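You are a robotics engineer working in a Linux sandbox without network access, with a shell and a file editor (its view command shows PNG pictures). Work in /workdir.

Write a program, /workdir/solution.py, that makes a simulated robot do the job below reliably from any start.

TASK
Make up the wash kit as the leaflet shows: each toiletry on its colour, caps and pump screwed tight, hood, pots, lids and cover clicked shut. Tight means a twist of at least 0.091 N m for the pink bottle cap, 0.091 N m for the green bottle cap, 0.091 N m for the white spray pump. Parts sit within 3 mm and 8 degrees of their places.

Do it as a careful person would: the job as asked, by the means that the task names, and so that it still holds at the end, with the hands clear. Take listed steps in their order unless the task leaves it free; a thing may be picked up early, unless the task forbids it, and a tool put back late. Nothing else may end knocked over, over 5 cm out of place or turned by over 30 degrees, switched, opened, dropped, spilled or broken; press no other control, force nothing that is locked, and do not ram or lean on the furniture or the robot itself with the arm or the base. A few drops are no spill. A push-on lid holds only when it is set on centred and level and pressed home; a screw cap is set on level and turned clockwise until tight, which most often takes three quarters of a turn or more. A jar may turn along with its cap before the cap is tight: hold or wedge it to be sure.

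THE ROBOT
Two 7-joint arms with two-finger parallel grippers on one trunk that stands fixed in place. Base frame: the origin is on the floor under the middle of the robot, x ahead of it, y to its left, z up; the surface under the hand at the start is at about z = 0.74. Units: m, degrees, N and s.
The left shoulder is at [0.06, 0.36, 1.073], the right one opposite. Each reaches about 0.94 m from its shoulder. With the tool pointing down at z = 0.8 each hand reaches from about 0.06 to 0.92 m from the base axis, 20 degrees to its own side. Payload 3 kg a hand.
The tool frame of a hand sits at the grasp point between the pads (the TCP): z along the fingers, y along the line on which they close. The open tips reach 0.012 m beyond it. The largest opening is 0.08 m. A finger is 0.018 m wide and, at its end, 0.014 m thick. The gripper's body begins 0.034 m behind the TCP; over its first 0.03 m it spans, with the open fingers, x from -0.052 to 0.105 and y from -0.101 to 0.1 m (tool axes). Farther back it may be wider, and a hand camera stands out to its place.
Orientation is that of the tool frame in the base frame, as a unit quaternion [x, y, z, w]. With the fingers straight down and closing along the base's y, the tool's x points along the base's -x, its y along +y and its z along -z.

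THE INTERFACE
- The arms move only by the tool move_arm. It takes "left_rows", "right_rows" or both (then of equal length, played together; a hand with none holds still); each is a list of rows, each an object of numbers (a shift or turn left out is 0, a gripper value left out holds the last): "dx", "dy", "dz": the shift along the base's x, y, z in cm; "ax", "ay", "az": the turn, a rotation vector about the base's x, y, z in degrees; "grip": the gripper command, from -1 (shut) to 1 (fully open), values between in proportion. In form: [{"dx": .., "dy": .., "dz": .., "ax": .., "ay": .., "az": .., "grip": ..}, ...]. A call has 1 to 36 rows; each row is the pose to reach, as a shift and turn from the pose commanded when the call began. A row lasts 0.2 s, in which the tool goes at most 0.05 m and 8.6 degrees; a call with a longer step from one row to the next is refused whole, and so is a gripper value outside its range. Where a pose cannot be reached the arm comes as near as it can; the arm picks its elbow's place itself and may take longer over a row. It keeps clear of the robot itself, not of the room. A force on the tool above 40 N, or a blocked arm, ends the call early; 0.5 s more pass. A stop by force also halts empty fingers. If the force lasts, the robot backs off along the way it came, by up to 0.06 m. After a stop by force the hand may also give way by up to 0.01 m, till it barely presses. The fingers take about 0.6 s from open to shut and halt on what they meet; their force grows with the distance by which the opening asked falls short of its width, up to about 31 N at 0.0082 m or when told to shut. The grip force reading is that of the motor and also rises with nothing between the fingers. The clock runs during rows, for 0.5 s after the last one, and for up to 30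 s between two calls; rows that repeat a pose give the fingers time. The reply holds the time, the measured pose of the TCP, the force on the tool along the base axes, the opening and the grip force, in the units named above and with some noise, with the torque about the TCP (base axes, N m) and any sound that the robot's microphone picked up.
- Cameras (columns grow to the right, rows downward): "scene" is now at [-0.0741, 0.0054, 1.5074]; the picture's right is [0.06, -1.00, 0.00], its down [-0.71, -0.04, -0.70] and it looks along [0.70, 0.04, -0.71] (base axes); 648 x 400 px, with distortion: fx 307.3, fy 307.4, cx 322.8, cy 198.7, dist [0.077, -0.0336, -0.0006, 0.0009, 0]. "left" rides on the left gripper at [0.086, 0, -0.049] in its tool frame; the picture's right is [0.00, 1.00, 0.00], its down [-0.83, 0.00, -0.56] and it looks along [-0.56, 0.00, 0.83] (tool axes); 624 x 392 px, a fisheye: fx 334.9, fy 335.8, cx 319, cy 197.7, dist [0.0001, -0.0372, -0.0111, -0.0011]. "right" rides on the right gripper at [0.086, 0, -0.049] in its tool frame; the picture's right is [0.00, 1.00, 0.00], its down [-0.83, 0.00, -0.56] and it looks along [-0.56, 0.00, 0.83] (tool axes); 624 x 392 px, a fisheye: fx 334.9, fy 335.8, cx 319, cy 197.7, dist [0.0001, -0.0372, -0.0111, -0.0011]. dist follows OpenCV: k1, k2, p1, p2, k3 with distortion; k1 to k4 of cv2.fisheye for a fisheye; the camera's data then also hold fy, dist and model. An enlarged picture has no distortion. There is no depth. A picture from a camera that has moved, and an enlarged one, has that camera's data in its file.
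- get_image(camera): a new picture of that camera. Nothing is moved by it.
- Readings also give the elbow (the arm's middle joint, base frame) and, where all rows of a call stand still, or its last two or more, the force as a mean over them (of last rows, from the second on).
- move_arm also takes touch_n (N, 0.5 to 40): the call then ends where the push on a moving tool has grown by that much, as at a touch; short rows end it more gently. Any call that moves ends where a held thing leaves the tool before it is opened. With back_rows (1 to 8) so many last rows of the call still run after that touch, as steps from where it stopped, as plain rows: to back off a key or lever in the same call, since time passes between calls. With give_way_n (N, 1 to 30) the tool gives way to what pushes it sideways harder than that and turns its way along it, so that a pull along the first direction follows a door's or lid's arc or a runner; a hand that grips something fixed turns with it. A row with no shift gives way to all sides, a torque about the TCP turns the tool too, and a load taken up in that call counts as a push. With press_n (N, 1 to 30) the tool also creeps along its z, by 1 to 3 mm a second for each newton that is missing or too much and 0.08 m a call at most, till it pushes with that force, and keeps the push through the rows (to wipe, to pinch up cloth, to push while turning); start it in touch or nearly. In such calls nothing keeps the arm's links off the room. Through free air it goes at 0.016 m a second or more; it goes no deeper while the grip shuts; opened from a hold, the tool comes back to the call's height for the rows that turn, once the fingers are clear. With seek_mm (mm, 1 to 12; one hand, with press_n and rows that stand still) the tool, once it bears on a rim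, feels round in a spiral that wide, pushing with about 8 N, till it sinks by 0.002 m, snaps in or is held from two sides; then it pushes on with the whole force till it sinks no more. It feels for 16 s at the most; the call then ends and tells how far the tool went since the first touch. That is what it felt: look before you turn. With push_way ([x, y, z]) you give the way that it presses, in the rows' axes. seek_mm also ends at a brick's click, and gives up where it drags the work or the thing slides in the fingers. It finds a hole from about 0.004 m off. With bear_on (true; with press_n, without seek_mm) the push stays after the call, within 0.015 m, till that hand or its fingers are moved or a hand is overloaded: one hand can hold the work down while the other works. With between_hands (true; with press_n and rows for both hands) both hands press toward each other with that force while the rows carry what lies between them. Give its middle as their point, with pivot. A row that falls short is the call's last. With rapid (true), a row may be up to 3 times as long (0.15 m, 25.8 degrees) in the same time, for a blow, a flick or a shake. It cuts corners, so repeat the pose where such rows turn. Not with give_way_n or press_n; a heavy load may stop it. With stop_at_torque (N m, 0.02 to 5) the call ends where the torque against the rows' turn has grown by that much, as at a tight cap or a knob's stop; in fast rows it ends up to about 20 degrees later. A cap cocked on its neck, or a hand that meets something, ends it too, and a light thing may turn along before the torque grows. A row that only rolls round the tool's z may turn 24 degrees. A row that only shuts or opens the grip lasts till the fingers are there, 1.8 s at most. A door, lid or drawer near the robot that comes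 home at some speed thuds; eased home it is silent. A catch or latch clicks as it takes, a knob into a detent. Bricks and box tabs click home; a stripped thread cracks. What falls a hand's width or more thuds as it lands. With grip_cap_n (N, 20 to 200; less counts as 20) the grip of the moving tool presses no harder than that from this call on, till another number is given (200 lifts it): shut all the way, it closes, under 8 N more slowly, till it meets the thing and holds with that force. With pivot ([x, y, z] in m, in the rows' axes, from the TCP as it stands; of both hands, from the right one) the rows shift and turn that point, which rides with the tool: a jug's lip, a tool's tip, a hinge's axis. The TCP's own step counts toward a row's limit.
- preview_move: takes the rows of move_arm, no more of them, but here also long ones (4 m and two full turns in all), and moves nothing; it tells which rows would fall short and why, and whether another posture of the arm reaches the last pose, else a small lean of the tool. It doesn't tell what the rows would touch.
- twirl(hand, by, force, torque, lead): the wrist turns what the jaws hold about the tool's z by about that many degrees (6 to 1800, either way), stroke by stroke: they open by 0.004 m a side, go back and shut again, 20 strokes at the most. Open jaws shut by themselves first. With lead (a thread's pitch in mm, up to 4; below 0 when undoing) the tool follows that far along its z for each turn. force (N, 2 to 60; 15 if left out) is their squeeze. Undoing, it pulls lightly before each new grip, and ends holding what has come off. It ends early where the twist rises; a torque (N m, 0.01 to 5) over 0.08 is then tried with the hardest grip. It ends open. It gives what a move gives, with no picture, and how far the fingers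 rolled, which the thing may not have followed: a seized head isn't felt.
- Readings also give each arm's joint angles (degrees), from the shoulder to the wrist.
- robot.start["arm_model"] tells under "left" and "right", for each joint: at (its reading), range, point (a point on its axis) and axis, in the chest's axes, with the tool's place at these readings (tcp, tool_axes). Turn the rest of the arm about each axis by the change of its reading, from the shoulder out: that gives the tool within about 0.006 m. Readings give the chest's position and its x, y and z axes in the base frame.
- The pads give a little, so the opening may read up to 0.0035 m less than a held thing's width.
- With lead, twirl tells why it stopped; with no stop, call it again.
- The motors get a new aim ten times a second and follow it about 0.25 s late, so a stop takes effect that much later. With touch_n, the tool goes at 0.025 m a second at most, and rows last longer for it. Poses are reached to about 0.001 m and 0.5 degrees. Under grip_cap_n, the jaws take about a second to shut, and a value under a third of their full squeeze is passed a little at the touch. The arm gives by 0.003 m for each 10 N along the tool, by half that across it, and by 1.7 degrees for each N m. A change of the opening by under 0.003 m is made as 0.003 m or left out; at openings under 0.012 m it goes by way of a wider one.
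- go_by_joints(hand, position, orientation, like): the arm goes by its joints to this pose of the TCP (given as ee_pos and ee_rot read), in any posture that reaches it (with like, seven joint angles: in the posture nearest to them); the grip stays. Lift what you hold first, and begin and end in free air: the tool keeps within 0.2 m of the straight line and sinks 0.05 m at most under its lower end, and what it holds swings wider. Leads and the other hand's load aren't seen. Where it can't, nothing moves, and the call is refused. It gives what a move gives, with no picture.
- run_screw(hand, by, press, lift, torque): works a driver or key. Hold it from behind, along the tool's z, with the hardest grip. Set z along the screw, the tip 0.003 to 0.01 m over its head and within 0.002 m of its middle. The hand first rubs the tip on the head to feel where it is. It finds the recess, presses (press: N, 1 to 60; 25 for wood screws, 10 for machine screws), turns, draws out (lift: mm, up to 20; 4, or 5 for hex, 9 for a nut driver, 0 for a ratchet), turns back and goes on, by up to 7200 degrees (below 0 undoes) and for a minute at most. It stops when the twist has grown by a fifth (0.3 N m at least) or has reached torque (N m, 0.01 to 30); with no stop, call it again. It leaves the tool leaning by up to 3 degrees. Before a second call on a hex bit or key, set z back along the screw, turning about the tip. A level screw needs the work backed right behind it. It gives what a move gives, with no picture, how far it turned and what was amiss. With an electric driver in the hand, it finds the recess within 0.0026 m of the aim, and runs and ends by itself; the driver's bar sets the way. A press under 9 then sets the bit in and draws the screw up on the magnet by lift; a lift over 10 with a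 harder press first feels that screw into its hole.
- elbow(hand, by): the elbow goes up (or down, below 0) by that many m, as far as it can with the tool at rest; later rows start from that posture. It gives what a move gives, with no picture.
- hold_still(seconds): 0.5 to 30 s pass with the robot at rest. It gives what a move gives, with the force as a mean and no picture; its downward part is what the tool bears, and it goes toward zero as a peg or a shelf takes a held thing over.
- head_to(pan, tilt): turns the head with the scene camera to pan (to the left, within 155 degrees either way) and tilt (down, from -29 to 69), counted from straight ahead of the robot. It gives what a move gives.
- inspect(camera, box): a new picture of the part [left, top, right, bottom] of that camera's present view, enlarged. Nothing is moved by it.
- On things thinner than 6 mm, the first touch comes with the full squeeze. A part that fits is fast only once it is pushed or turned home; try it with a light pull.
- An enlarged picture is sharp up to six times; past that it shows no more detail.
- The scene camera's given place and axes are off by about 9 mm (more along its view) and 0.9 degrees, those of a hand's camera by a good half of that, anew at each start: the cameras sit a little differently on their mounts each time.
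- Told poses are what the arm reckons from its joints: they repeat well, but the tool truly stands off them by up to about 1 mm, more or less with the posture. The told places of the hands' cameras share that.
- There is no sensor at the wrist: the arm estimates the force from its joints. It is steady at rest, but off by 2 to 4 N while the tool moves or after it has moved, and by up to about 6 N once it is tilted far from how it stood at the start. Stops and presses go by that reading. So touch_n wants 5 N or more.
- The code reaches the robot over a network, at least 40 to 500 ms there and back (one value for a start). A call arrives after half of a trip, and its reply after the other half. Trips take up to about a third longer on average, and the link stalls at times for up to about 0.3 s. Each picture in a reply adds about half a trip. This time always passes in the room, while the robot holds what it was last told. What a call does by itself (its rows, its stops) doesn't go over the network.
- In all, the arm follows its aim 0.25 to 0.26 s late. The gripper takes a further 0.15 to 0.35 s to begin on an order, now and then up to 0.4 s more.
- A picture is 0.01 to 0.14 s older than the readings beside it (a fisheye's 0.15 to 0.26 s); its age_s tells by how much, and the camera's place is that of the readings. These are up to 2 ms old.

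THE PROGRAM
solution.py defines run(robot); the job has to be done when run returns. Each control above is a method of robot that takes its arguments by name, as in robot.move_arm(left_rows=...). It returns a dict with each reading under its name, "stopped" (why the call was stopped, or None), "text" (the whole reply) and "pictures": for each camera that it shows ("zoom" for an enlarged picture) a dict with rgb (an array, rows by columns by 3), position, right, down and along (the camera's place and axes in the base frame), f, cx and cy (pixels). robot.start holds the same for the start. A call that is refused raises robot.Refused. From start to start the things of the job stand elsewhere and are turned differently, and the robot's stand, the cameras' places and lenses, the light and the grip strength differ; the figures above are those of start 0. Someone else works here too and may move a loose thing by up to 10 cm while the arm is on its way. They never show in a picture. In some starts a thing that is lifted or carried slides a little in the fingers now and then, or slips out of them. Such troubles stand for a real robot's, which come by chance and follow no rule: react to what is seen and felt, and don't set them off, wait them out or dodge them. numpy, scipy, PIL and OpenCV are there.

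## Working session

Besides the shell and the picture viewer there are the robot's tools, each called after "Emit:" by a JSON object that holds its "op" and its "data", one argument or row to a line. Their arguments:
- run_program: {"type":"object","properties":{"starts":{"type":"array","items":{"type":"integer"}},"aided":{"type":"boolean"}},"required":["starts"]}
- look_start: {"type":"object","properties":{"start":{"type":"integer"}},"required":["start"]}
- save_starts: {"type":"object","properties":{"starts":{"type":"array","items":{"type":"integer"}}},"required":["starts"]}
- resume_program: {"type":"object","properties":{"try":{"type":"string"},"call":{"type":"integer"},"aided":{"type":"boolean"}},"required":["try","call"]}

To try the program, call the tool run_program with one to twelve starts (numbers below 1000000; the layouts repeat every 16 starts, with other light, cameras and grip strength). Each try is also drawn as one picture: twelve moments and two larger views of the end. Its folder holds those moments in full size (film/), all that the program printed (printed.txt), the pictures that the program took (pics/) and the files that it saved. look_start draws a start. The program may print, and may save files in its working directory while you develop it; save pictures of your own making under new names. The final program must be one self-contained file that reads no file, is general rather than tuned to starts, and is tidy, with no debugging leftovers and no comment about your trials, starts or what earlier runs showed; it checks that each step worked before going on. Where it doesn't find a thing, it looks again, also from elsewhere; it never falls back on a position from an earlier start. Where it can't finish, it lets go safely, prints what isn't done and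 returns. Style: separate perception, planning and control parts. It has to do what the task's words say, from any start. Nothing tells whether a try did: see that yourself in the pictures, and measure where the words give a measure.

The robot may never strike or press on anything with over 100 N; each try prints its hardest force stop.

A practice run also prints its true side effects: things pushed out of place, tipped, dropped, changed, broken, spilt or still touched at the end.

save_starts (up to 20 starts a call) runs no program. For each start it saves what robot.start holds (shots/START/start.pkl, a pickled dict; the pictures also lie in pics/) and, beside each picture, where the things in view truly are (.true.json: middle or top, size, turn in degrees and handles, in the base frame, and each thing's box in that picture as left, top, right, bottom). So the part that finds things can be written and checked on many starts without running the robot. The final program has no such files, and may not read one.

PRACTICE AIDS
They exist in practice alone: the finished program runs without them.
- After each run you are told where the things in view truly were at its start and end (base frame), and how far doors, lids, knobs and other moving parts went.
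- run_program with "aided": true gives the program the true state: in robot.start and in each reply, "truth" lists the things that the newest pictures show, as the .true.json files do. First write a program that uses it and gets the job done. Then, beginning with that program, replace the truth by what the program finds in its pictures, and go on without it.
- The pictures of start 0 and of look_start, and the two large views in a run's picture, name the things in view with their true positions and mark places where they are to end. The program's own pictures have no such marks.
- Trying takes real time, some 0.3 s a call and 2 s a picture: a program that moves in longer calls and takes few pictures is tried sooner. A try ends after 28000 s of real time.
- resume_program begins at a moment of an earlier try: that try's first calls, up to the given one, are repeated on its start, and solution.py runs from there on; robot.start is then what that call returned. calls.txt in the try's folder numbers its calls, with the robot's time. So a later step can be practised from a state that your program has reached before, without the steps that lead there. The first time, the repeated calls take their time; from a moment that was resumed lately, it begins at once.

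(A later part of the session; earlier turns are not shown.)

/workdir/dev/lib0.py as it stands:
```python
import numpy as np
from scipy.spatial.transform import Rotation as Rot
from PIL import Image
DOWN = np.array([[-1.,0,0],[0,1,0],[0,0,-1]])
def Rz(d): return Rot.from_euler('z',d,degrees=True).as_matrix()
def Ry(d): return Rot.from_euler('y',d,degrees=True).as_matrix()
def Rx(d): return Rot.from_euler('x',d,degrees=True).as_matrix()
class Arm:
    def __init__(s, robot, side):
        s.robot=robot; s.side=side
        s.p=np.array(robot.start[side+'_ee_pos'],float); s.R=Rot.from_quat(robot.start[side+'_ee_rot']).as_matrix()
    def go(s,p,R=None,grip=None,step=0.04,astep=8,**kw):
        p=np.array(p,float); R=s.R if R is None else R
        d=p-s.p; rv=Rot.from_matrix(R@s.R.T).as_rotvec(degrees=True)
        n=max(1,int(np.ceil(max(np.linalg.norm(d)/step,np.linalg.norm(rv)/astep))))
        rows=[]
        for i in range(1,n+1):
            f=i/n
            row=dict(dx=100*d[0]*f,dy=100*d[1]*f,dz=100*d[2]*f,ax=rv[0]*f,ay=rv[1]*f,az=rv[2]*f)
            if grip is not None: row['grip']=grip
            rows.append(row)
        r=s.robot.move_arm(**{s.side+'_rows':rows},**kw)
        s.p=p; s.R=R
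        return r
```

View /workdir/pics/leaf0.png

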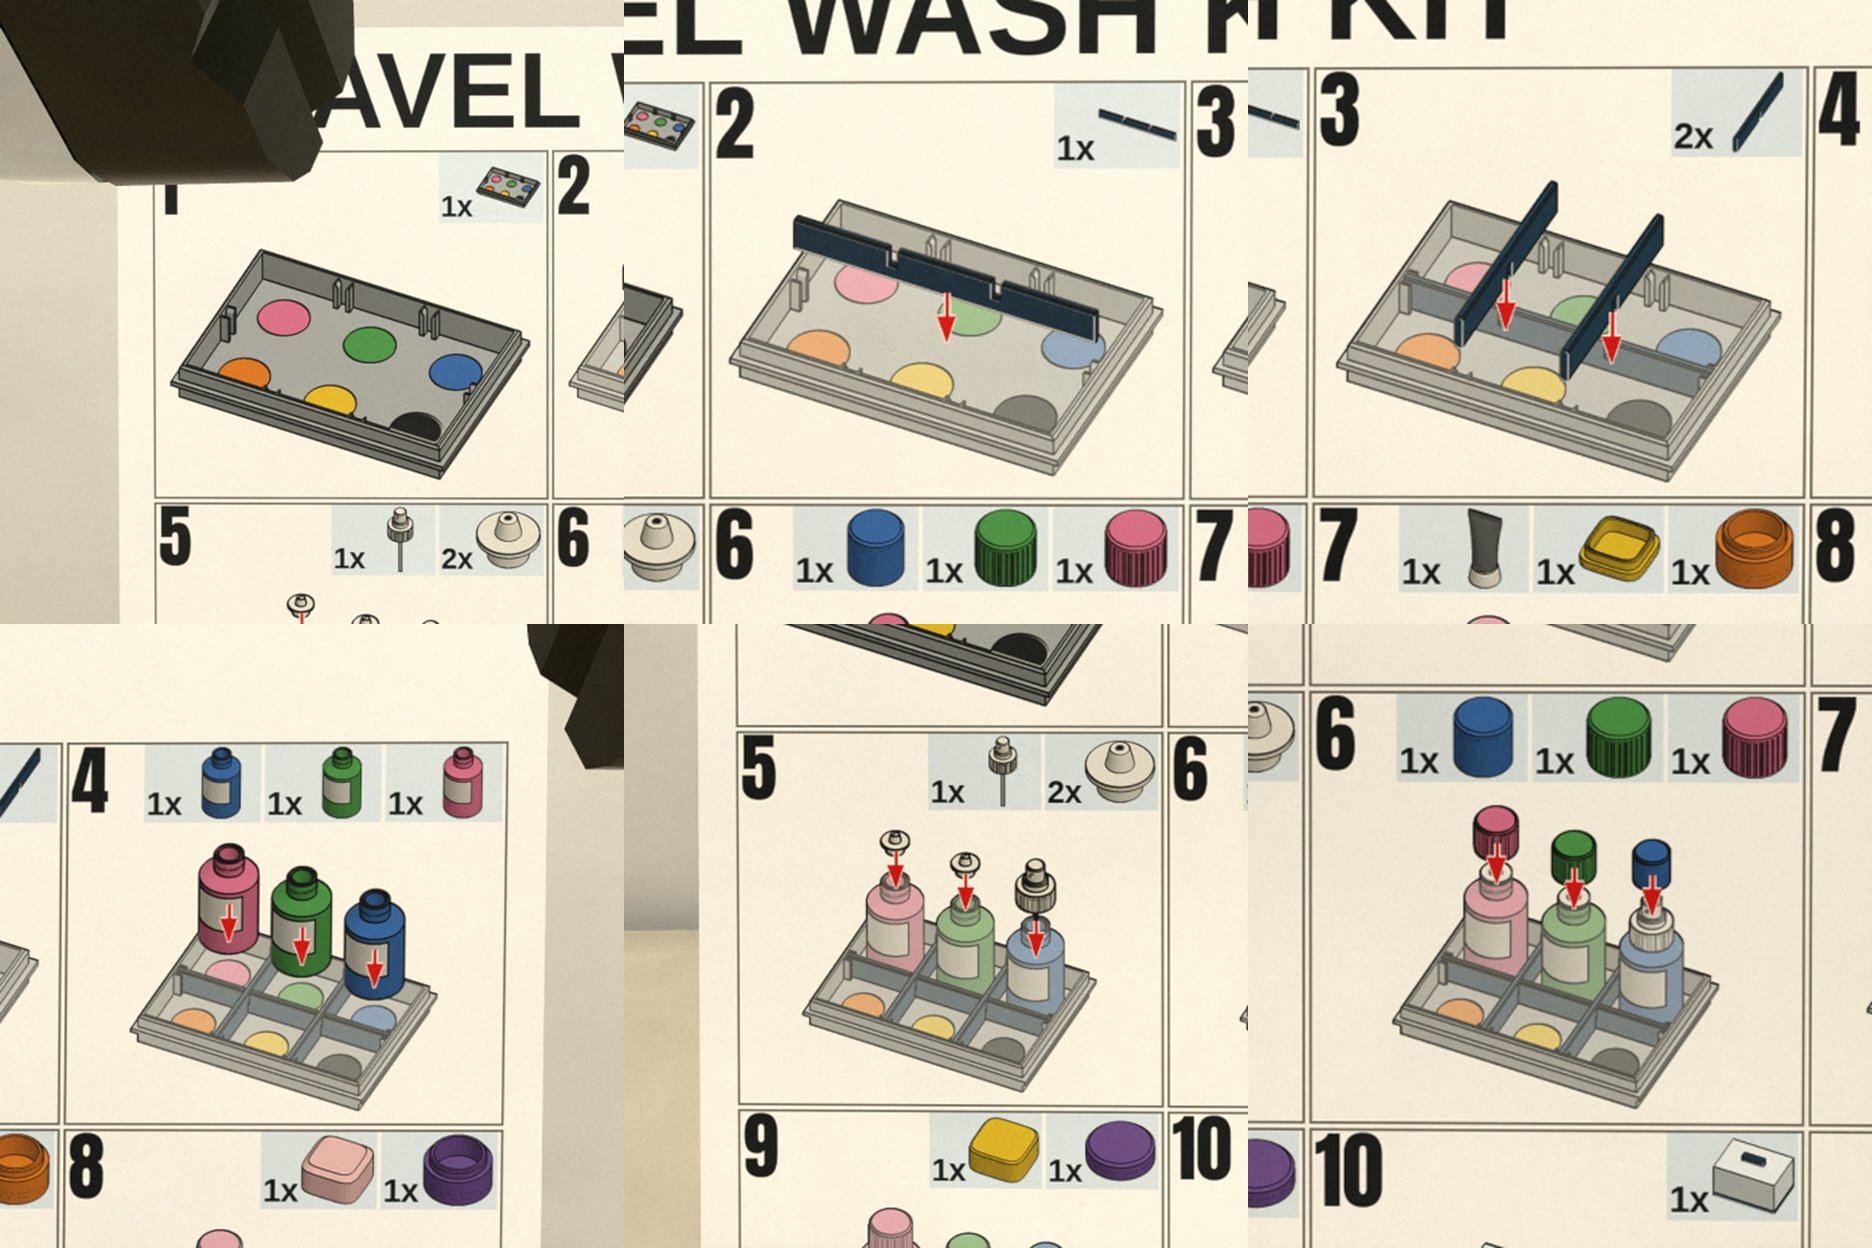

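View /workdir/pics/leaf1.png

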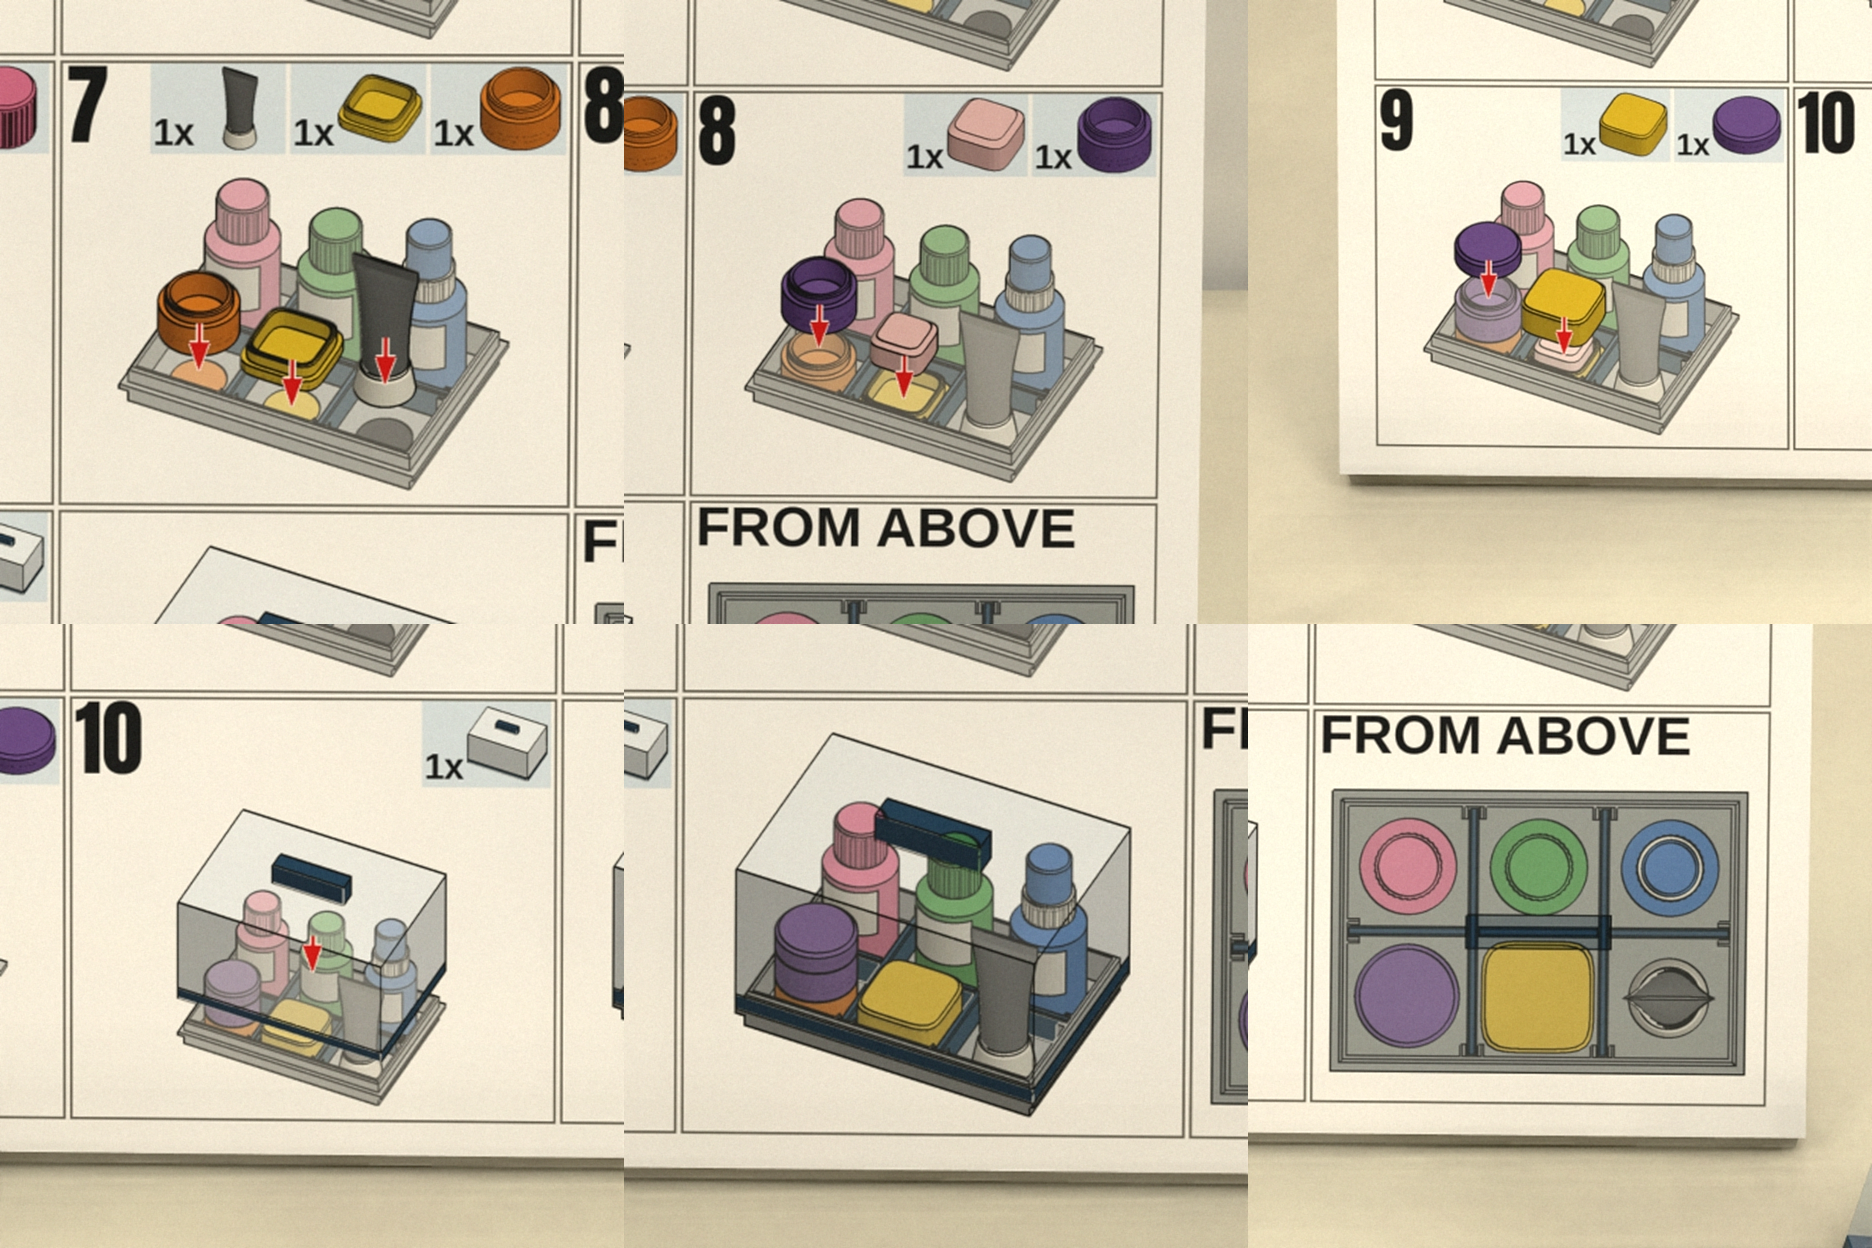

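```bash
cd /workdir
cat dev/lib0.py > solution.py; cat >> solution.py <<'EOF'
def proj(pic,P):
    d=np.array(P)-pic['position']
    return pic['cx']+pic['f']*(d@pic['right'])/(d@pic['along']), pic['cy']+pic['f']*(d@pic['down'])/(d@pic['along'])
def run(robot):
    L=Arm(robot,'left'); R=Arm(robot,'right')
    L.go([0.45,0.55,1.05])
    sc=robot.start['pictures']['scene']
    P=np.array([0.55,0.06,1.10])
    v=(P+[0,-0.05,0])-sc['position']; v/=np.linalg.norm(v)
    z=np.array([0,1.,0]); z-=v*(z@v); z/=np.linalg.norm(z)
    R.go([0.55,-0.1,1.15],Rx(45)@DOWN)
    for k,(x,g) in enumerate([(-v,1),(-v,-1),(np.cross(v,z),-1),(np.cross(z,v),-1)]):
        Rm=np.array([x,np.cross(z,x),z]).T
        if k==3: 
            R.go(P,np.array([-v,np.cross(z,-v),z]).T)
        r=R.go(P,Rm,grip=g); r=robot.hold_still(seconds=1)
        print(r['right_ee_pos'],r['right_ee_rot'],r['right_joint angles'],r['right_gripper_width'], Rot.from_matrix(Rm).as_quat())
        u,w=proj(sc,P-0.06*z)
        robot.inspect(camera='scene',box=[int(u-52),int(w-52),int(u+52),int(w+52)])
        robot.get_image(camera='right')
EOF
```

```text
(no output)
```

Emit:
{"op": "run_program", "data": {
  "starts": [1]
}}

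```text
start 1: the program ran to its end; ended at 27 s after 19 calls; force stops 0; side effects: none; picture: runs/005_start1/film.png
truly, at the start (base frame, m): grey wash case middle [0.697, -0.019, 0.752], turned -86.0 degrees; long divider middle [0.896, 0.296, 0.757], turned -93.0 degrees; short divider middle [0.856, 0.298, 0.757], turned -93.0 degrees; short divider middle [0.816, 0.3, 0.757], turned -93.0 degrees; pink travel bottle middle [0.802, 0.049, 0.777], turned -90.0 degrees; white bottle nozzle middle [0.677, -0.212, 0.756], turned -84.0 degrees; green travel bottle middle [0.831, 0.147, 0.777], turned -74.0 degrees; white bottle nozzle middle [0.684, -0.269, 0.756], turned -84.0 degrees; blue spray bottle middle [0.726, 0.236, 0.777], turned -83.0 degrees; orange cream pot middle [0.636, 0.144, 0.753], turned -81.0 degrees; yellow soap holder middle [0.558, 0.181, 0.748], turned -90.0 degrees; small soap cake middle [0.67, 0.232, 0.75], turned -96.0 degrees; small black tube middle [0.715, 0.45, 0.784], turned -74.0 degrees; pink bottle cap middle [0.585, -0.107, 0.752], turned -128.0 degrees; green bottle cap middle [0.566, -0.177, 0.752], turned -75.0 degrees; white spray pump middle [0.692, -0.347, 0.795], turned -84.0 degrees
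truly, at the end (base frame, m): grey wash case middle [0.697, -0.019, 0.752], turned -86.0 degrees; long divider middle [0.896, 0.296, 0.757], turned -93.0 degrees; short divider middle [0.856, 0.298, 0.757], turned -93.0 degrees; short divider middle [0.816, 0.3, 0.757], turned -93.0 degrees; pink travel bottle middle [0.802, 0.049, 0.777], turned -90.0 degrees; white bottle nozzle middle [0.677, -0.212, 0.756], turned -84.0 degrees; green travel bottle middle [0.831, 0.147, 0.777], turned -74.0 degrees; white bottle nozzle middle [0.684, -0.269, 0.756], turned -84.0 degrees; blue spray bottle middle [0.726, 0.236, 0.777], turned -83.0 degrees; orange cream pot middle [0.636, 0.144, 0.753], turned -81.0 degrees; yellow soap holder middle [0.558, 0.181, 0.748], turned -90.0 degrees; small soap cake middle [0.67, 0.232, 0.75], turned -96.0 degrees; small black tube middle [0.715, 0.45, 0.784], turned -74.0 degrees; pink bottle cap middle [0.585, -0.107, 0.752], turned -128.0 degrees; green bottle cap middle [0.566, -0.177, 0.752], turned -75.0 degrees; white spray pump middle [0.692, -0.347, 0.795], turned -84.0 degrees
[0.5506, 0.0596, 1.0996] [0.199, 0.677, 0.678, -0.205] [17.0, 11.8, 9.6, 121.5, 107.4, 70.3, -13.5] 0.08 [ 0.19923883  0.67713246  0.67845699 -0.20369493]
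[0.5506, 0.0596, 1.0996] [0.199, 0.677, 0.678, -0.205] [17.0, 11.8, 9.6, 121.5, 107.4, 70.3, -13.5] 0.0 [ 0.19923883  0.67713246  0.67845699 -0.20369493]
[0.5497, 0.0605, 1.1] [-0.62, -0.337, -0.336, 0.623] [14.5, 11.7, 12.6, 121.7, 107.4, 69.4, 76.2] 0.0 [-0.61968809 -0.33792183 -0.33570747  0.62377561]
[0.5503, 0.0596, 1.0996] [-0.338, 0.62, 0.623, 0.337] [17.0, 11.7, 9.7, 121.7, 107.6, 70.0, -103.8] 0.0 [-0.33792183  0.61968809  0.62377561  0.33570747]
```

```bash
cd /workdir; python3 - <<'EOF'
from PIL import Image
import glob
fs=sorted(glob.glob('runs/005_start1/pics/*zoom.png'))
ims=[Image.open(f) for f in fs]
w,h=ims[0].size; print(w,h)
W=Image.new('RGB',(2*w,2*h))
for i in range(4): W.paste(ims[i],((i%2)*w,(i//2)*h))
W.save(f'pics/hand.png')
EOF
```

```text
648 398
```

View /workdir/pics/hand.png

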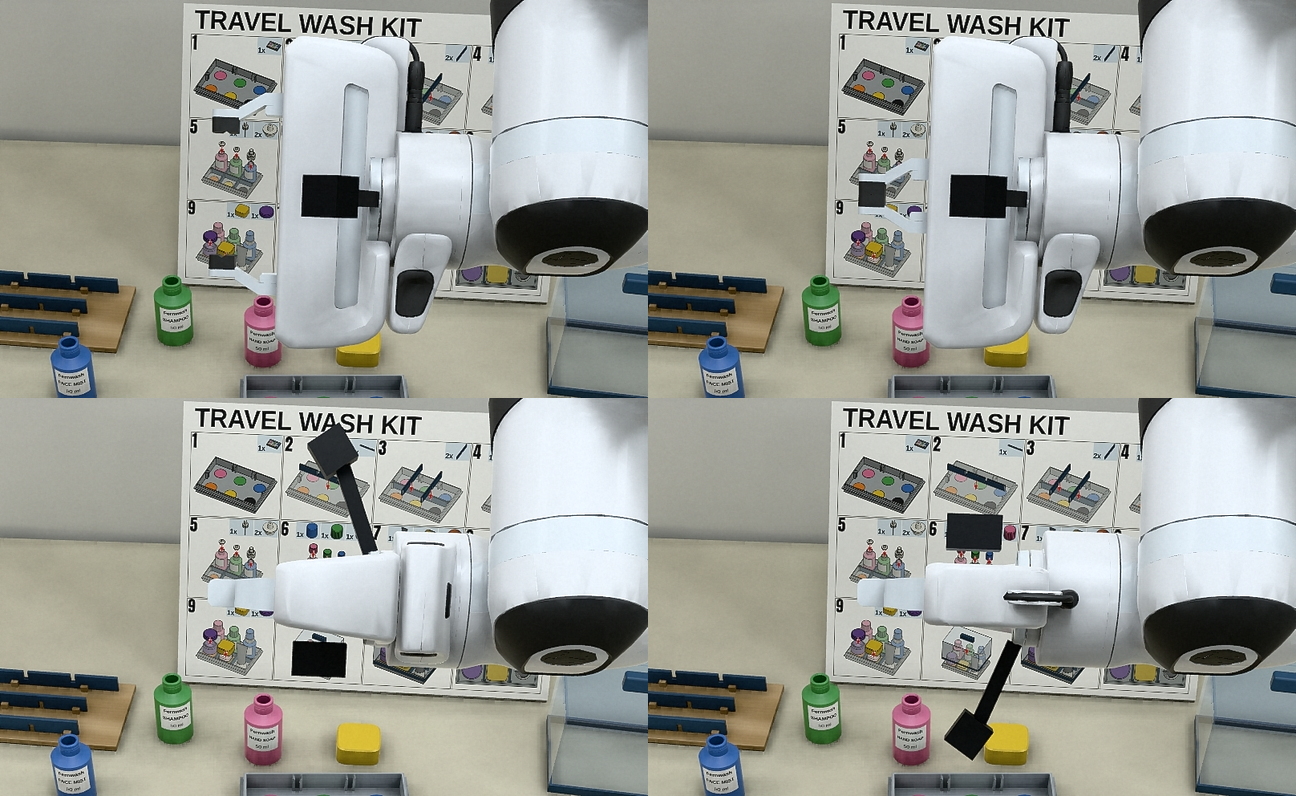

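```bash
cd /workdir; cat runs/004_start1/pics/002_zoom.json; echo; cat runs/004_start1/pics/013_zoom.json; echo; cat runs/003_start1/pics/002_right.json; echo; cat runs/005_start1/pics/*zoom.json; echo;  cat runs/005_start1/pics/0*right.json
cat dev/lib0.py > solution.py; cat >> solution.py <<'EOF'
def proj(pic,P):
    d=np.array(P)-pic['position']
    return pic['cx']+pic['f']*(d@pic['right'])/(d@pic['along']), pic['cy']+pic['f']*(d@pic['down'])/(d@pic['along'])
def run(robot):
    L=Arm(robot,'left'); R=Arm(robot,'right')
    L.go([0.45,0.55,1.05])
    sc=robot.start['pictures']['scene']
    P=np.array([0.45,0.03,1.25])
    v=(P+[0,-0.03,0])-sc['position']; v/=np.linalg.norm(v)
    z=np.array([0,1.,0]); z-=v*(z@v); z/=np.linalg.norm(z)
    R.go([0.55,-0.1,1.2],Rx(45)@DOWN)
    for k,(x,g,o) in enumerate([(-v,-1,0.02),(np.cross(v,z),-1,0.04),(np.cross(v,z)*0.5+v*0.866,-1,0.04)]):
        Rm=np.array([x,np.cross(z,x),z]).T
        r=R.go(P,Rm,grip=g); r=robot.hold_still(seconds=1)
        print(r['right_ee_pos'],r['right_ee_rot'],r['right_joint angles'],r['right_gripper_width'])
        u,w=proj(sc,P-o*z)
        h=32 if k==0 else 45
        robot.inspect(camera='scene',box=[int(u-h),int(w-h),int(u+h),int(w+h)])
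    for x in (np.cross(v,z),-v,np.cross(z,v),v):
        r=R.go(P,np.array([x,np.cross(z,x),z]).T)
    print(r['right_ee_pos'],r['right_ee_rot'],r['right_joint angles'],r['right_gripper_width'])
    robot.inspect(camera='scene',box=[int(u-h),int(w-h),int(u+h),int(w+h)])
EOF
```

```text
{"position": [0.602, -0.08, 1.0565], "right": [-0.0006, 1.0, 0.0033], "down": [0.5123, -0.0025, 0.8588], "along": [0.8588, 0.0022, -0.5123], "f": 1666.7, "cx": -409.0, "cy": -181.1, "age_s": 0.207}
{"position": [0.602, -0.0799, 1.0565], "right": [0.0, 1.0, 0.0033], "down": [0.5125, -0.0028, 0.8587], "along": [0.8587, 0.0017, -0.5125], "f": 2103.5, "cx": 463.1, "cy": 614.4, "age_s": 0.208}
{"position": [0.602, -0.08, 1.0565], "right": [-0.0006, 1.0, 0.0033], "down": [0.5123, -0.0025, 0.8588], "along": [0.8588, 0.0022, -0.5123], "f": 334.9, "cx": 319.0, "cy": 197.7, "fy": 335.8, "dist": [0.0001, -0.0372, -0.0111, -0.0011], "model": "fisheye", "age_s": 0.207}
{"position": [-0.0743, 0.0051, 1.5071], "right": [0.0573, -0.9984, 0.0], "down": [-0.7128, -0.0409, -0.7002], "along": [0.6991, 0.0401, -0.7139], "f": 1080.2, "cx": 265.4, "cy": 435.0, "age_s": 0.03}{"position": [-0.0743, 0.0051, 1.5071], "right": [0.0573, -0.9984, 0.0], "down": [-0.7128, -0.0409, -0.7002], "along": [0.6991, 0.0401, -0.7139], "f": 1080.2, "cx": 265.4, "cy": 435.0, "age_s": 0.028}{"position": [-0.0743, 0.0051, 1.5071], "right": [0.0573, -0.9984, 0.0], "down": [-0.7128, -0.0409, -0.7002], "along": [0.6991, 0.0401, -0.7139], "f": 1080.2, "cx": 265.4, "cy": 435.0, "age_s": 0.031}{"position": [-0.0743, 0.0051, 1.5071], "right": [0.0573, -0.9984, 0.0], "down": [-0.7128, -0.0409, -0.7002], "along": [0.6991, 0.0401, -0.7139], "f": 1080.2, "cx": 265.4, "cy": 435.0, "age_s": 0.049}
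{"position": [0.5378, -0.3077, 1.1302], "right": [0.0004, 1.0, 0.0025], "down": [0.8273, -0.0017, 0.5619], "along": [0.5619, 0.0018, -0.8273], "f": 334.9, "cx": 319.0, "cy": 197.7, "fy": 335.8, "dist": [0.0001, -0.0372, -0.0111, -0.0011], "model": "fisheye", "age_s": 0.19}{"position": [0.4795, 0.0102, 1.1457], "right": [0.5476, -0.0016, 0.8368], "down": [0.6958, -0.5545, -0.4564], "along": [0.4646, 0.8322, -0.3025], "f": 334.9, "cx": 319.0, "cy": 197.7, "fy": 335.8, "dist": [0.0001, -0.0372, -0.0111, -0.0011], "model": "fisheye", "age_s": 0.182}{"position": [0.4795, 0.0101, 1.1457], "right": [0.5476, -0.0016, 0.8368], "down": [0.6958, -0.5545, -0.4564], "along": [0.4647, 0.8322, -0.3024], "f": 334.9, "cx": 319.0, "cy": 197.7, "fy": 335.8, "dist": [0.0001, -0.0372, -0.0111, -0.0011], "model": "fisheye", "age_s": 0.191}{"position": [0.5973, 0.0116, 1.1707], "right": [0.8372, 0.0046, -0.5468], "down": [-0.4512, -0.5594, -0.6954], "along": [-0.3091, 0.829, -0.4662], "f": 334.9, "cx": 319.0, "cy": 197.7, "fy": 335.8, "dist": [0.0001, -0.0372, -0.0111, -0.0011], "model": "fisheye", "age_s": 0.194}{"position": [0.5039, 0.011, 1.0266], "right": [-0.8385, -0.0061, 0.545], "down": [0.4526, -0.5649, 0.69], "along": [0.3036, 0.8252, 0.4764], "f": 334.9, "cx": 319.0, "cy": 197.7, "fy": 335.8, "dist": [0.0001, -0.0372, -0.0111, -0.0011], "model": "fisheye", "age_s": 0.198}
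```

Emit:
{"op": "run_program", "data": {
  "starts": [1]
}}

```text
start 1: the program ran to its end; ended at 31 s after 16 calls; force stops 0; side effects: none; picture: runs/006_start1/film.png
truly, at the start (base frame, m): grey wash case middle [0.697, -0.019, 0.752], turned -86.0 degrees; long divider middle [0.896, 0.296, 0.757], turned -93.0 degrees; short divider middle [0.856, 0.298, 0.757], turned -93.0 degrees; short divider middle [0.816, 0.3, 0.757], turned -93.0 degrees; pink travel bottle middle [0.802, 0.049, 0.777], turned -90.0 degrees; white bottle nozzle middle [0.677, -0.212, 0.756], turned -84.0 degrees; green travel bottle middle [0.831, 0.147, 0.777], turned -74.0 degrees; white bottle nozzle middle [0.684, -0.269, 0.756], turned -84.0 degrees; blue spray bottle middle [0.726, 0.236, 0.777], turned -83.0 degrees; orange cream pot middle [0.636, 0.144, 0.753], turned -81.0 degrees; yellow soap holder middle [0.558, 0.181, 0.748], turned -90.0 degrees; small soap cake middle [0.67, 0.232, 0.75], turned -96.0 degrees; small black tube middle [0.715, 0.45, 0.784], turned -74.0 degrees; pink bottle cap middle [0.585, -0.107, 0.752], turned -128.0 degrees; green bottle cap middle [0.566, -0.177, 0.752], turned -75.0 degrees; white spray pump middle [0.692, -0.347, 0.795], turned -84.0 degrees
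truly, at the end (base frame, m): grey wash case middle [0.697, -0.019, 0.752], turned -86.0 degrees; long divider middle [0.896, 0.296, 0.757], turned -93.0 degrees; short divider middle [0.856, 0.298, 0.757], turned -93.0 degrees; short divider middle [0.816, 0.3, 0.757], turned -93.0 degrees; pink travel bottle middle [0.802, 0.049, 0.777], turned -90.0 degrees; white bottle nozzle middle [0.677, -0.212, 0.756], turned -84.0 degrees; green travel bottle middle [0.831, 0.147, 0.777], turned -74.0 degrees; white bottle nozzle middle [0.684, -0.269, 0.756], turned -84.0 degrees; blue spray bottle middle [0.726, 0.236, 0.777], turned -83.0 degrees; orange cream pot middle [0.636, 0.144, 0.753], turned -81.0 degrees; yellow soap holder middle [0.558, 0.181, 0.748], turned -90.0 degrees; small soap cake middle [0.67, 0.232, 0.75], turned -96.0 degrees; small black tube middle [0.715, 0.45, 0.784], turned -74.0 degrees; pink bottle cap middle [0.585, -0.107, 0.752], turned -128.0 degrees; green bottle cap middle [0.566, -0.177, 0.752], turned -75.0 degrees; white spray pump middle [0.692, -0.347, 0.795], turned -84.0 degrees
[0.45, 0.0302, 1.2496] [0.164, 0.688, 0.689, -0.157] [23.1, -17.6, 6.5, 135.0, 106.4, 64.6, -4.3] 0.0
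[0.4499, 0.0302, 1.2499] [0.603, 0.373, 0.374, -0.598] [26.3, -17.4, 3.6, 134.8, 105.5, 64.0, 85.6] 0.0
[0.4504, 0.03, 1.25] [0.687, 0.169, 0.175, -0.684] [62.5, -20.0, -27.9, 134.4, 100.8, 53.8, 118.6] 0.0
[0.4504, 0.0297, 1.2494] [0.709, -0.015, -0.007, -0.705] [21.9, -17.7, 7.6, 135.0, 106.4, 64.7, -208.6] 0.0
```

```bash
cd /workdir; cat > dev/mont.py <<'EOF'
import sys, glob
from PIL import Image
def mont(fs,out,cols=2,scale=1.0):
    ims=[Image.open(f).convert('RGB') if isinstance(f,str) else Image.fromarray(f) for f in fs]
    ims=[i.resize((int(i.width*scale),int(i.height*scale)),Image.LANCZOS) if scale!=1 else i for i in ims]
    w=max(i.width for i in ims); h=max(i.height for i in ims)
    W=Image.new('RGB',(cols*w,((len(ims)+cols-1)//cols)*h))
    for i,im in enumerate(ims): W.paste(im,((i%cols)*w,(i//cols)*h))
    W.save(out)
if __name__=='__main__':
    mont(sys.argv[4:],sys.argv[1],int(sys.argv[2]),float(sys.argv[3]))
EOF
python3 dev/mont.py pics/hand.png 2 1 runs/006_start1/pics/*zoom.png; cat runs/006_start1/pics/*zoom.json
```

```text
{"position": [-0.0743, 0.0051, 1.5071], "right": [0.0573, -0.9984, 0.0], "down": [-0.7128, -0.0409, -0.7002], "along": [0.6991, 0.0401, -0.7139], "f": 1777.3, "cx": 246.8, "cy": 820.3, "age_s": 0.032}{"position": [-0.0743, 0.0051, 1.5071], "right": [0.0573, -0.9984, 0.0], "down": [-0.7128, -0.0409, -0.7002], "along": [0.6991, 0.0401, -0.7139], "f": 1263.4, "cx": 224.4, "cy": 639.3, "age_s": 0.05}{"position": [-0.0743, 0.0051, 1.5071], "right": [0.0573, -0.9984, 0.0], "down": [-0.7128, -0.0409, -0.7002], "along": [0.6991, 0.0401, -0.7139], "f": 1263.4, "cx": 224.4, "cy": 639.3, "age_s": 0.027}{"position": [-0.0743, 0.0052, 1.5071], "right": [0.0573, -0.9984, 0.0], "down": [-0.7128, -0.0409, -0.7002], "along": [0.699, 0.0401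, -0.714], "f": 1263.4, "cx": 224.4, "cy": 639.3, "age_s": 0.046}
```

View /workdir/pics/hand.png

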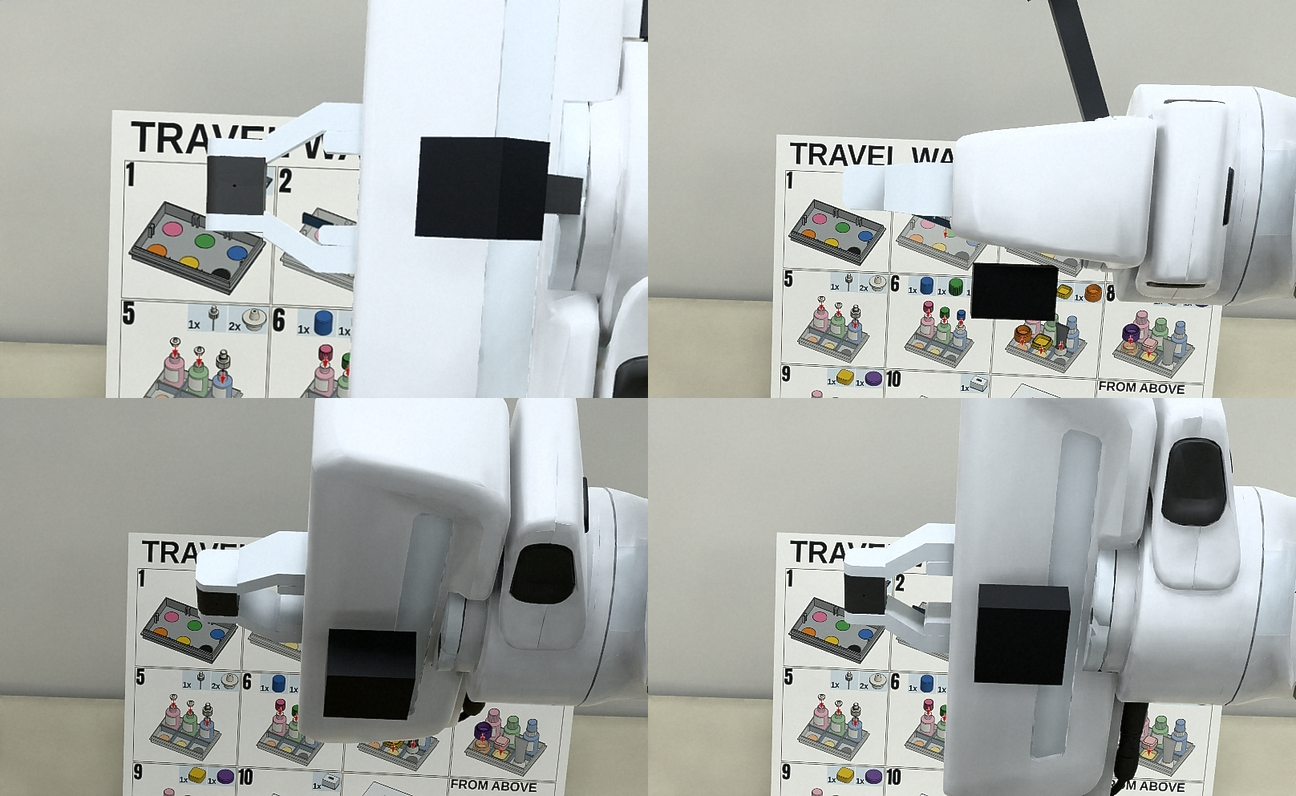

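```bash
cd /workdir
cat >> dev/lib0.py <<'EOF'
CAM_T=np.array([0.086,0,-0.049]); CAM_AL=np.array([-0.56,0,0.8285])
def view_pose(target,dist,az,off):
    """camera looks at target from dist, 'off' degrees off vertical, azimuth az (0 = from the robot)"""
    R=Rz(az)@Ry(34.06-off)@DOWN
    c=np.array(target)-dist*(R@CAM_AL)
    return c-R@CAM_T,R
def zoom_centre(robot,side,half):
    return robot.inspect(camera=side,box=[int(319-half),int(198-half),int(319+half),int(198+half)])
EOF
cat dev/lib0.py > solution.py; cat >> solution.py <<'EOF'
import pickle
def run(robot):
    L=Arm(robot,'left'); R=Arm(robot,'right')
    out=[]
    C=np.array([0.697,-0.019,0.743])
    def shot(A,name,t,dist,az,off,half):
        p,Rm=view_pose(t,dist,az,off)
        A.go(p,Rm); r=robot.hold_still(seconds=0.5)
        z=zoom_centre(robot,A.side,half)
        out.append(dict(name=name,side=A.side,pic=z['pictures']['zoom'],pos=r[A.side+'_ee_pos'],rot=r[A.side+'_ee_rot'],q=r[A.side+'_joint angles'],cmd=(p,Rm)))
        print(name,np.round(1000*(np.array(r[A.side+'_ee_pos'])-p),1),np.round(Rot.from_matrix(Rot.from_quat(r[A.side+'_ee_rot']).as_matrix()@Rm.T).as_rotvec(degrees=True),2),r['stopped'])
    L.go([0.5,0.45,1.05])
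    for az,off,d in [(0,0,0.25),(0,30,0.25),(60,25,0.25),(120,25,0.25),(60,5,0.2),(-60,25,0.25),(0,10,0.35)]:
        shot(R,'case',C,d,az,off,int(335*0.1/d))
    R.go([0.5,-0.45,1.05],DOWN)
    for az,off,d in [(0,0,0.25),(0,30,0.25),(-60,25,0.25),(-120,25,0.25),(-60,5,0.2),(60,25,0.25),(0,10,0.35)]:
        shot(L,'case',C,d,az,off,int(335*0.1/d))
    L.go([0.5,0.45,1.05],DOWN)
    pickle.dump(out,open('cal.pkl','wb'))
EOF
```

```text
(no output)
```

Emit:
{"op": "run_program", "data": {
  "starts": [1]
}}

```text
start 1: the program ran to its end; ended at 66 s after 45 calls; force stops 0; side effects: none; picture: runs/007_start1/film.png
truly, at the start (base frame, m): grey wash case middle [0.697, -0.019, 0.752], turned -86.0 degrees; long divider middle [0.896, 0.296, 0.757], turned -93.0 degrees; short divider middle [0.856, 0.298, 0.757], turned -93.0 degrees; short divider middle [0.816, 0.3, 0.757], turned -93.0 degrees; pink travel bottle middle [0.802, 0.049, 0.777], turned -90.0 degrees; white bottle nozzle middle [0.677, -0.212, 0.756], turned -84.0 degrees; green travel bottle middle [0.831, 0.147, 0.777], turned -74.0 degrees; white bottle nozzle middle [0.684, -0.269, 0.756], turned -84.0 degrees; blue spray bottle middle [0.726, 0.236, 0.777], turned -83.0 degrees; orange cream pot middle [0.636, 0.144, 0.753], turned -81.0 degrees; yellow soap holder middle [0.558, 0.181, 0.748], turned -90.0 degrees; small soap cake middle [0.67, 0.232, 0.75], turned -96.0 degrees; small black tube middle [0.715, 0.45, 0.784], turned -74.0 degrees; pink bottle cap middle [0.585, -0.107, 0.752], turned -128.0 degrees; green bottle cap middle [0.566, -0.177, 0.752], turned -75.0 degrees; white spray pump middle [0.692, -0.347, 0.795], turned -84.0 degrees
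truly, at the end (base frame, m): grey wash case middle [0.697, -0.019, 0.752], turned -86.0 degrees; long divider middle [0.896, 0.296, 0.757], turned -93.0 degrees; short divider middle [0.856, 0.298, 0.757], turned -93.0 degrees; short divider middle [0.816, 0.3, 0.757], turned -93.0 degrees; pink travel bottle middle [0.802, 0.049, 0.777], turned -90.0 degrees; white bottle nozzle middle [0.677, -0.212, 0.756], turned -84.0 degrees; green travel bottle middle [0.831, 0.147, 0.777], turned -74.0 degrees; white bottle nozzle middle [0.684, -0.269, 0.756], turned -84.0 degrees; blue spray bottle middle [0.726, 0.236, 0.777], turned -83.0 degrees; orange cream pot middle [0.636, 0.144, 0.753], turned -81.0 degrees; yellow soap holder middle [0.558, 0.181, 0.748], turned -90.0 degrees; small soap cake middle [0.67, 0.232, 0.75], turned -96.0 degrees; small black tube middle [0.715, 0.45, 0.784], turned -74.0 degrees; pink bottle cap middle [0.585, -0.107, 0.752], turned -128.0 degrees; green bottle cap middle [0.566, -0.177, 0.752], turned -75.0 degrees; white spray pump middle [0.692, -0.347, 0.795], turned -84.0 degrees
case [-27.5 -67.5  41.6] [-0.14 -7.93 -0.08] None
case [-27.5 -67.3  41. ] [-0.12 -7.96 -0.11] None
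case [-27.6 -67.5  41.3] [ 7.01 -4.22  0.01] None
case [-27.7 -67.3  41.4] [ 6.79  4.08 -0.01] None
case [-28.  -67.3  41.3] [ 6.78 -4.14 -0.04] None
case [-27.5 -67.4  40.7] [-6.64 -4.04 -0.02] None
case [-27.9 -67.8  41.4] [-0.25 -7.96 -0.06] None
case [-42.   81.3  24.9] [ 0.14 -5.82  0.08] None
case [-42.3  80.9  25.2] [-0.23 -5.78  0.12] None
case [-42.2  81.   24.7] [-5.24 -2.99  0.  ] None
case [-42.2  81.1  25. ] [-5.13  3.07 -0.25] None
case [-42.3  80.7  25.5] [-5.14 -2.9  -0.03] None
case [-42.3  80.8  24.9] [ 4.98 -3.01  0.01] None
case [-42.3  81.   24.7] [ 0.25 -5.64  0.06] None
```

```bash
cd /workdir; ls runs/007_start1; python3 dev/mont.py pics/m.png 3 0.75 $(ls runs/007_start1/pics/*zoom.png | head -6)
```

```text
cal.pkl
calls.txt
film
film.png
pics
printed.txt
solution.py
```

View /workdir/pics/m.png

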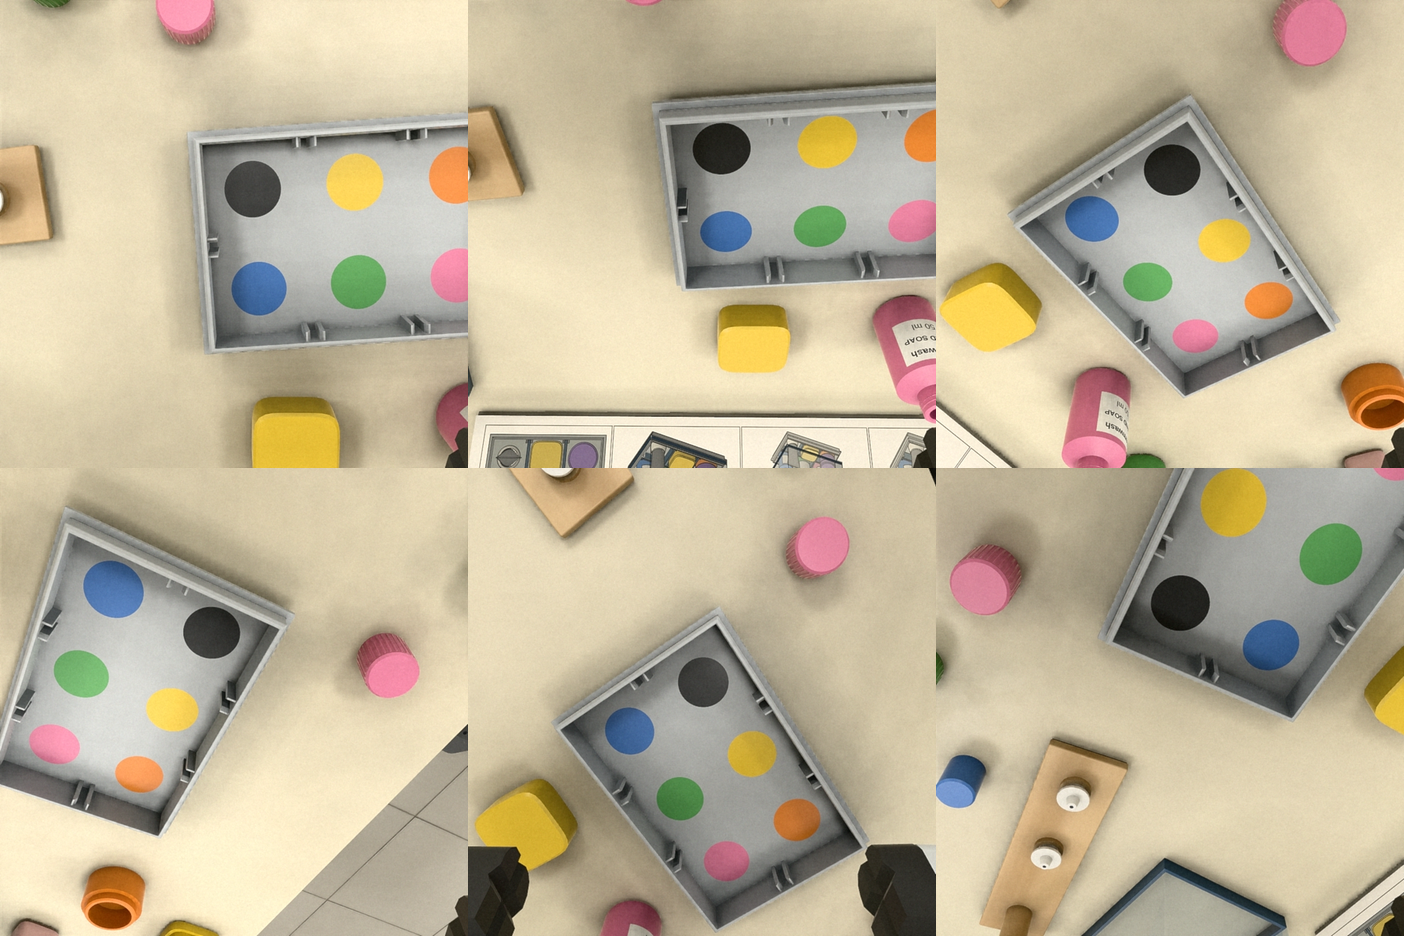

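```bash
cd /workdir; head -8 runs/007_start1/calls.txt; cat dev/lib0.py > solution.py; cat >> solution.py <<'EOF'
def run(robot):
    L=Arm(robot,'left'); R=Arm(robot,'right')
    C=np.array([0.697,-0.019,0.743])
    L.go([0.5,0.45,1.05])
    p,Rm=view_pose(C,0.25,0,0)
    print(p)
    d=100*(p-R.p); rv=Rot.from_matrix(Rm@R.R.T).as_rotvec(degrees=True)
    r=robot.preview_move(right_rows=[dict(dx=d[0],dy=d[1],dz=d[2],ax=rv[0],ay=rv[1],az=rv[2])]); print(r)
    r=R.go(p,Rm); print(r['text'])
EOF
```

```text
1 1.6 s move_arm
2 4.2 s move_arm
3 5.5 s hold_still
4 5.7 s inspect
5 7.7 s move_arm
6 8.9 s hold_still
7 9.1 s inspect
8 11.5 s move_arm
```

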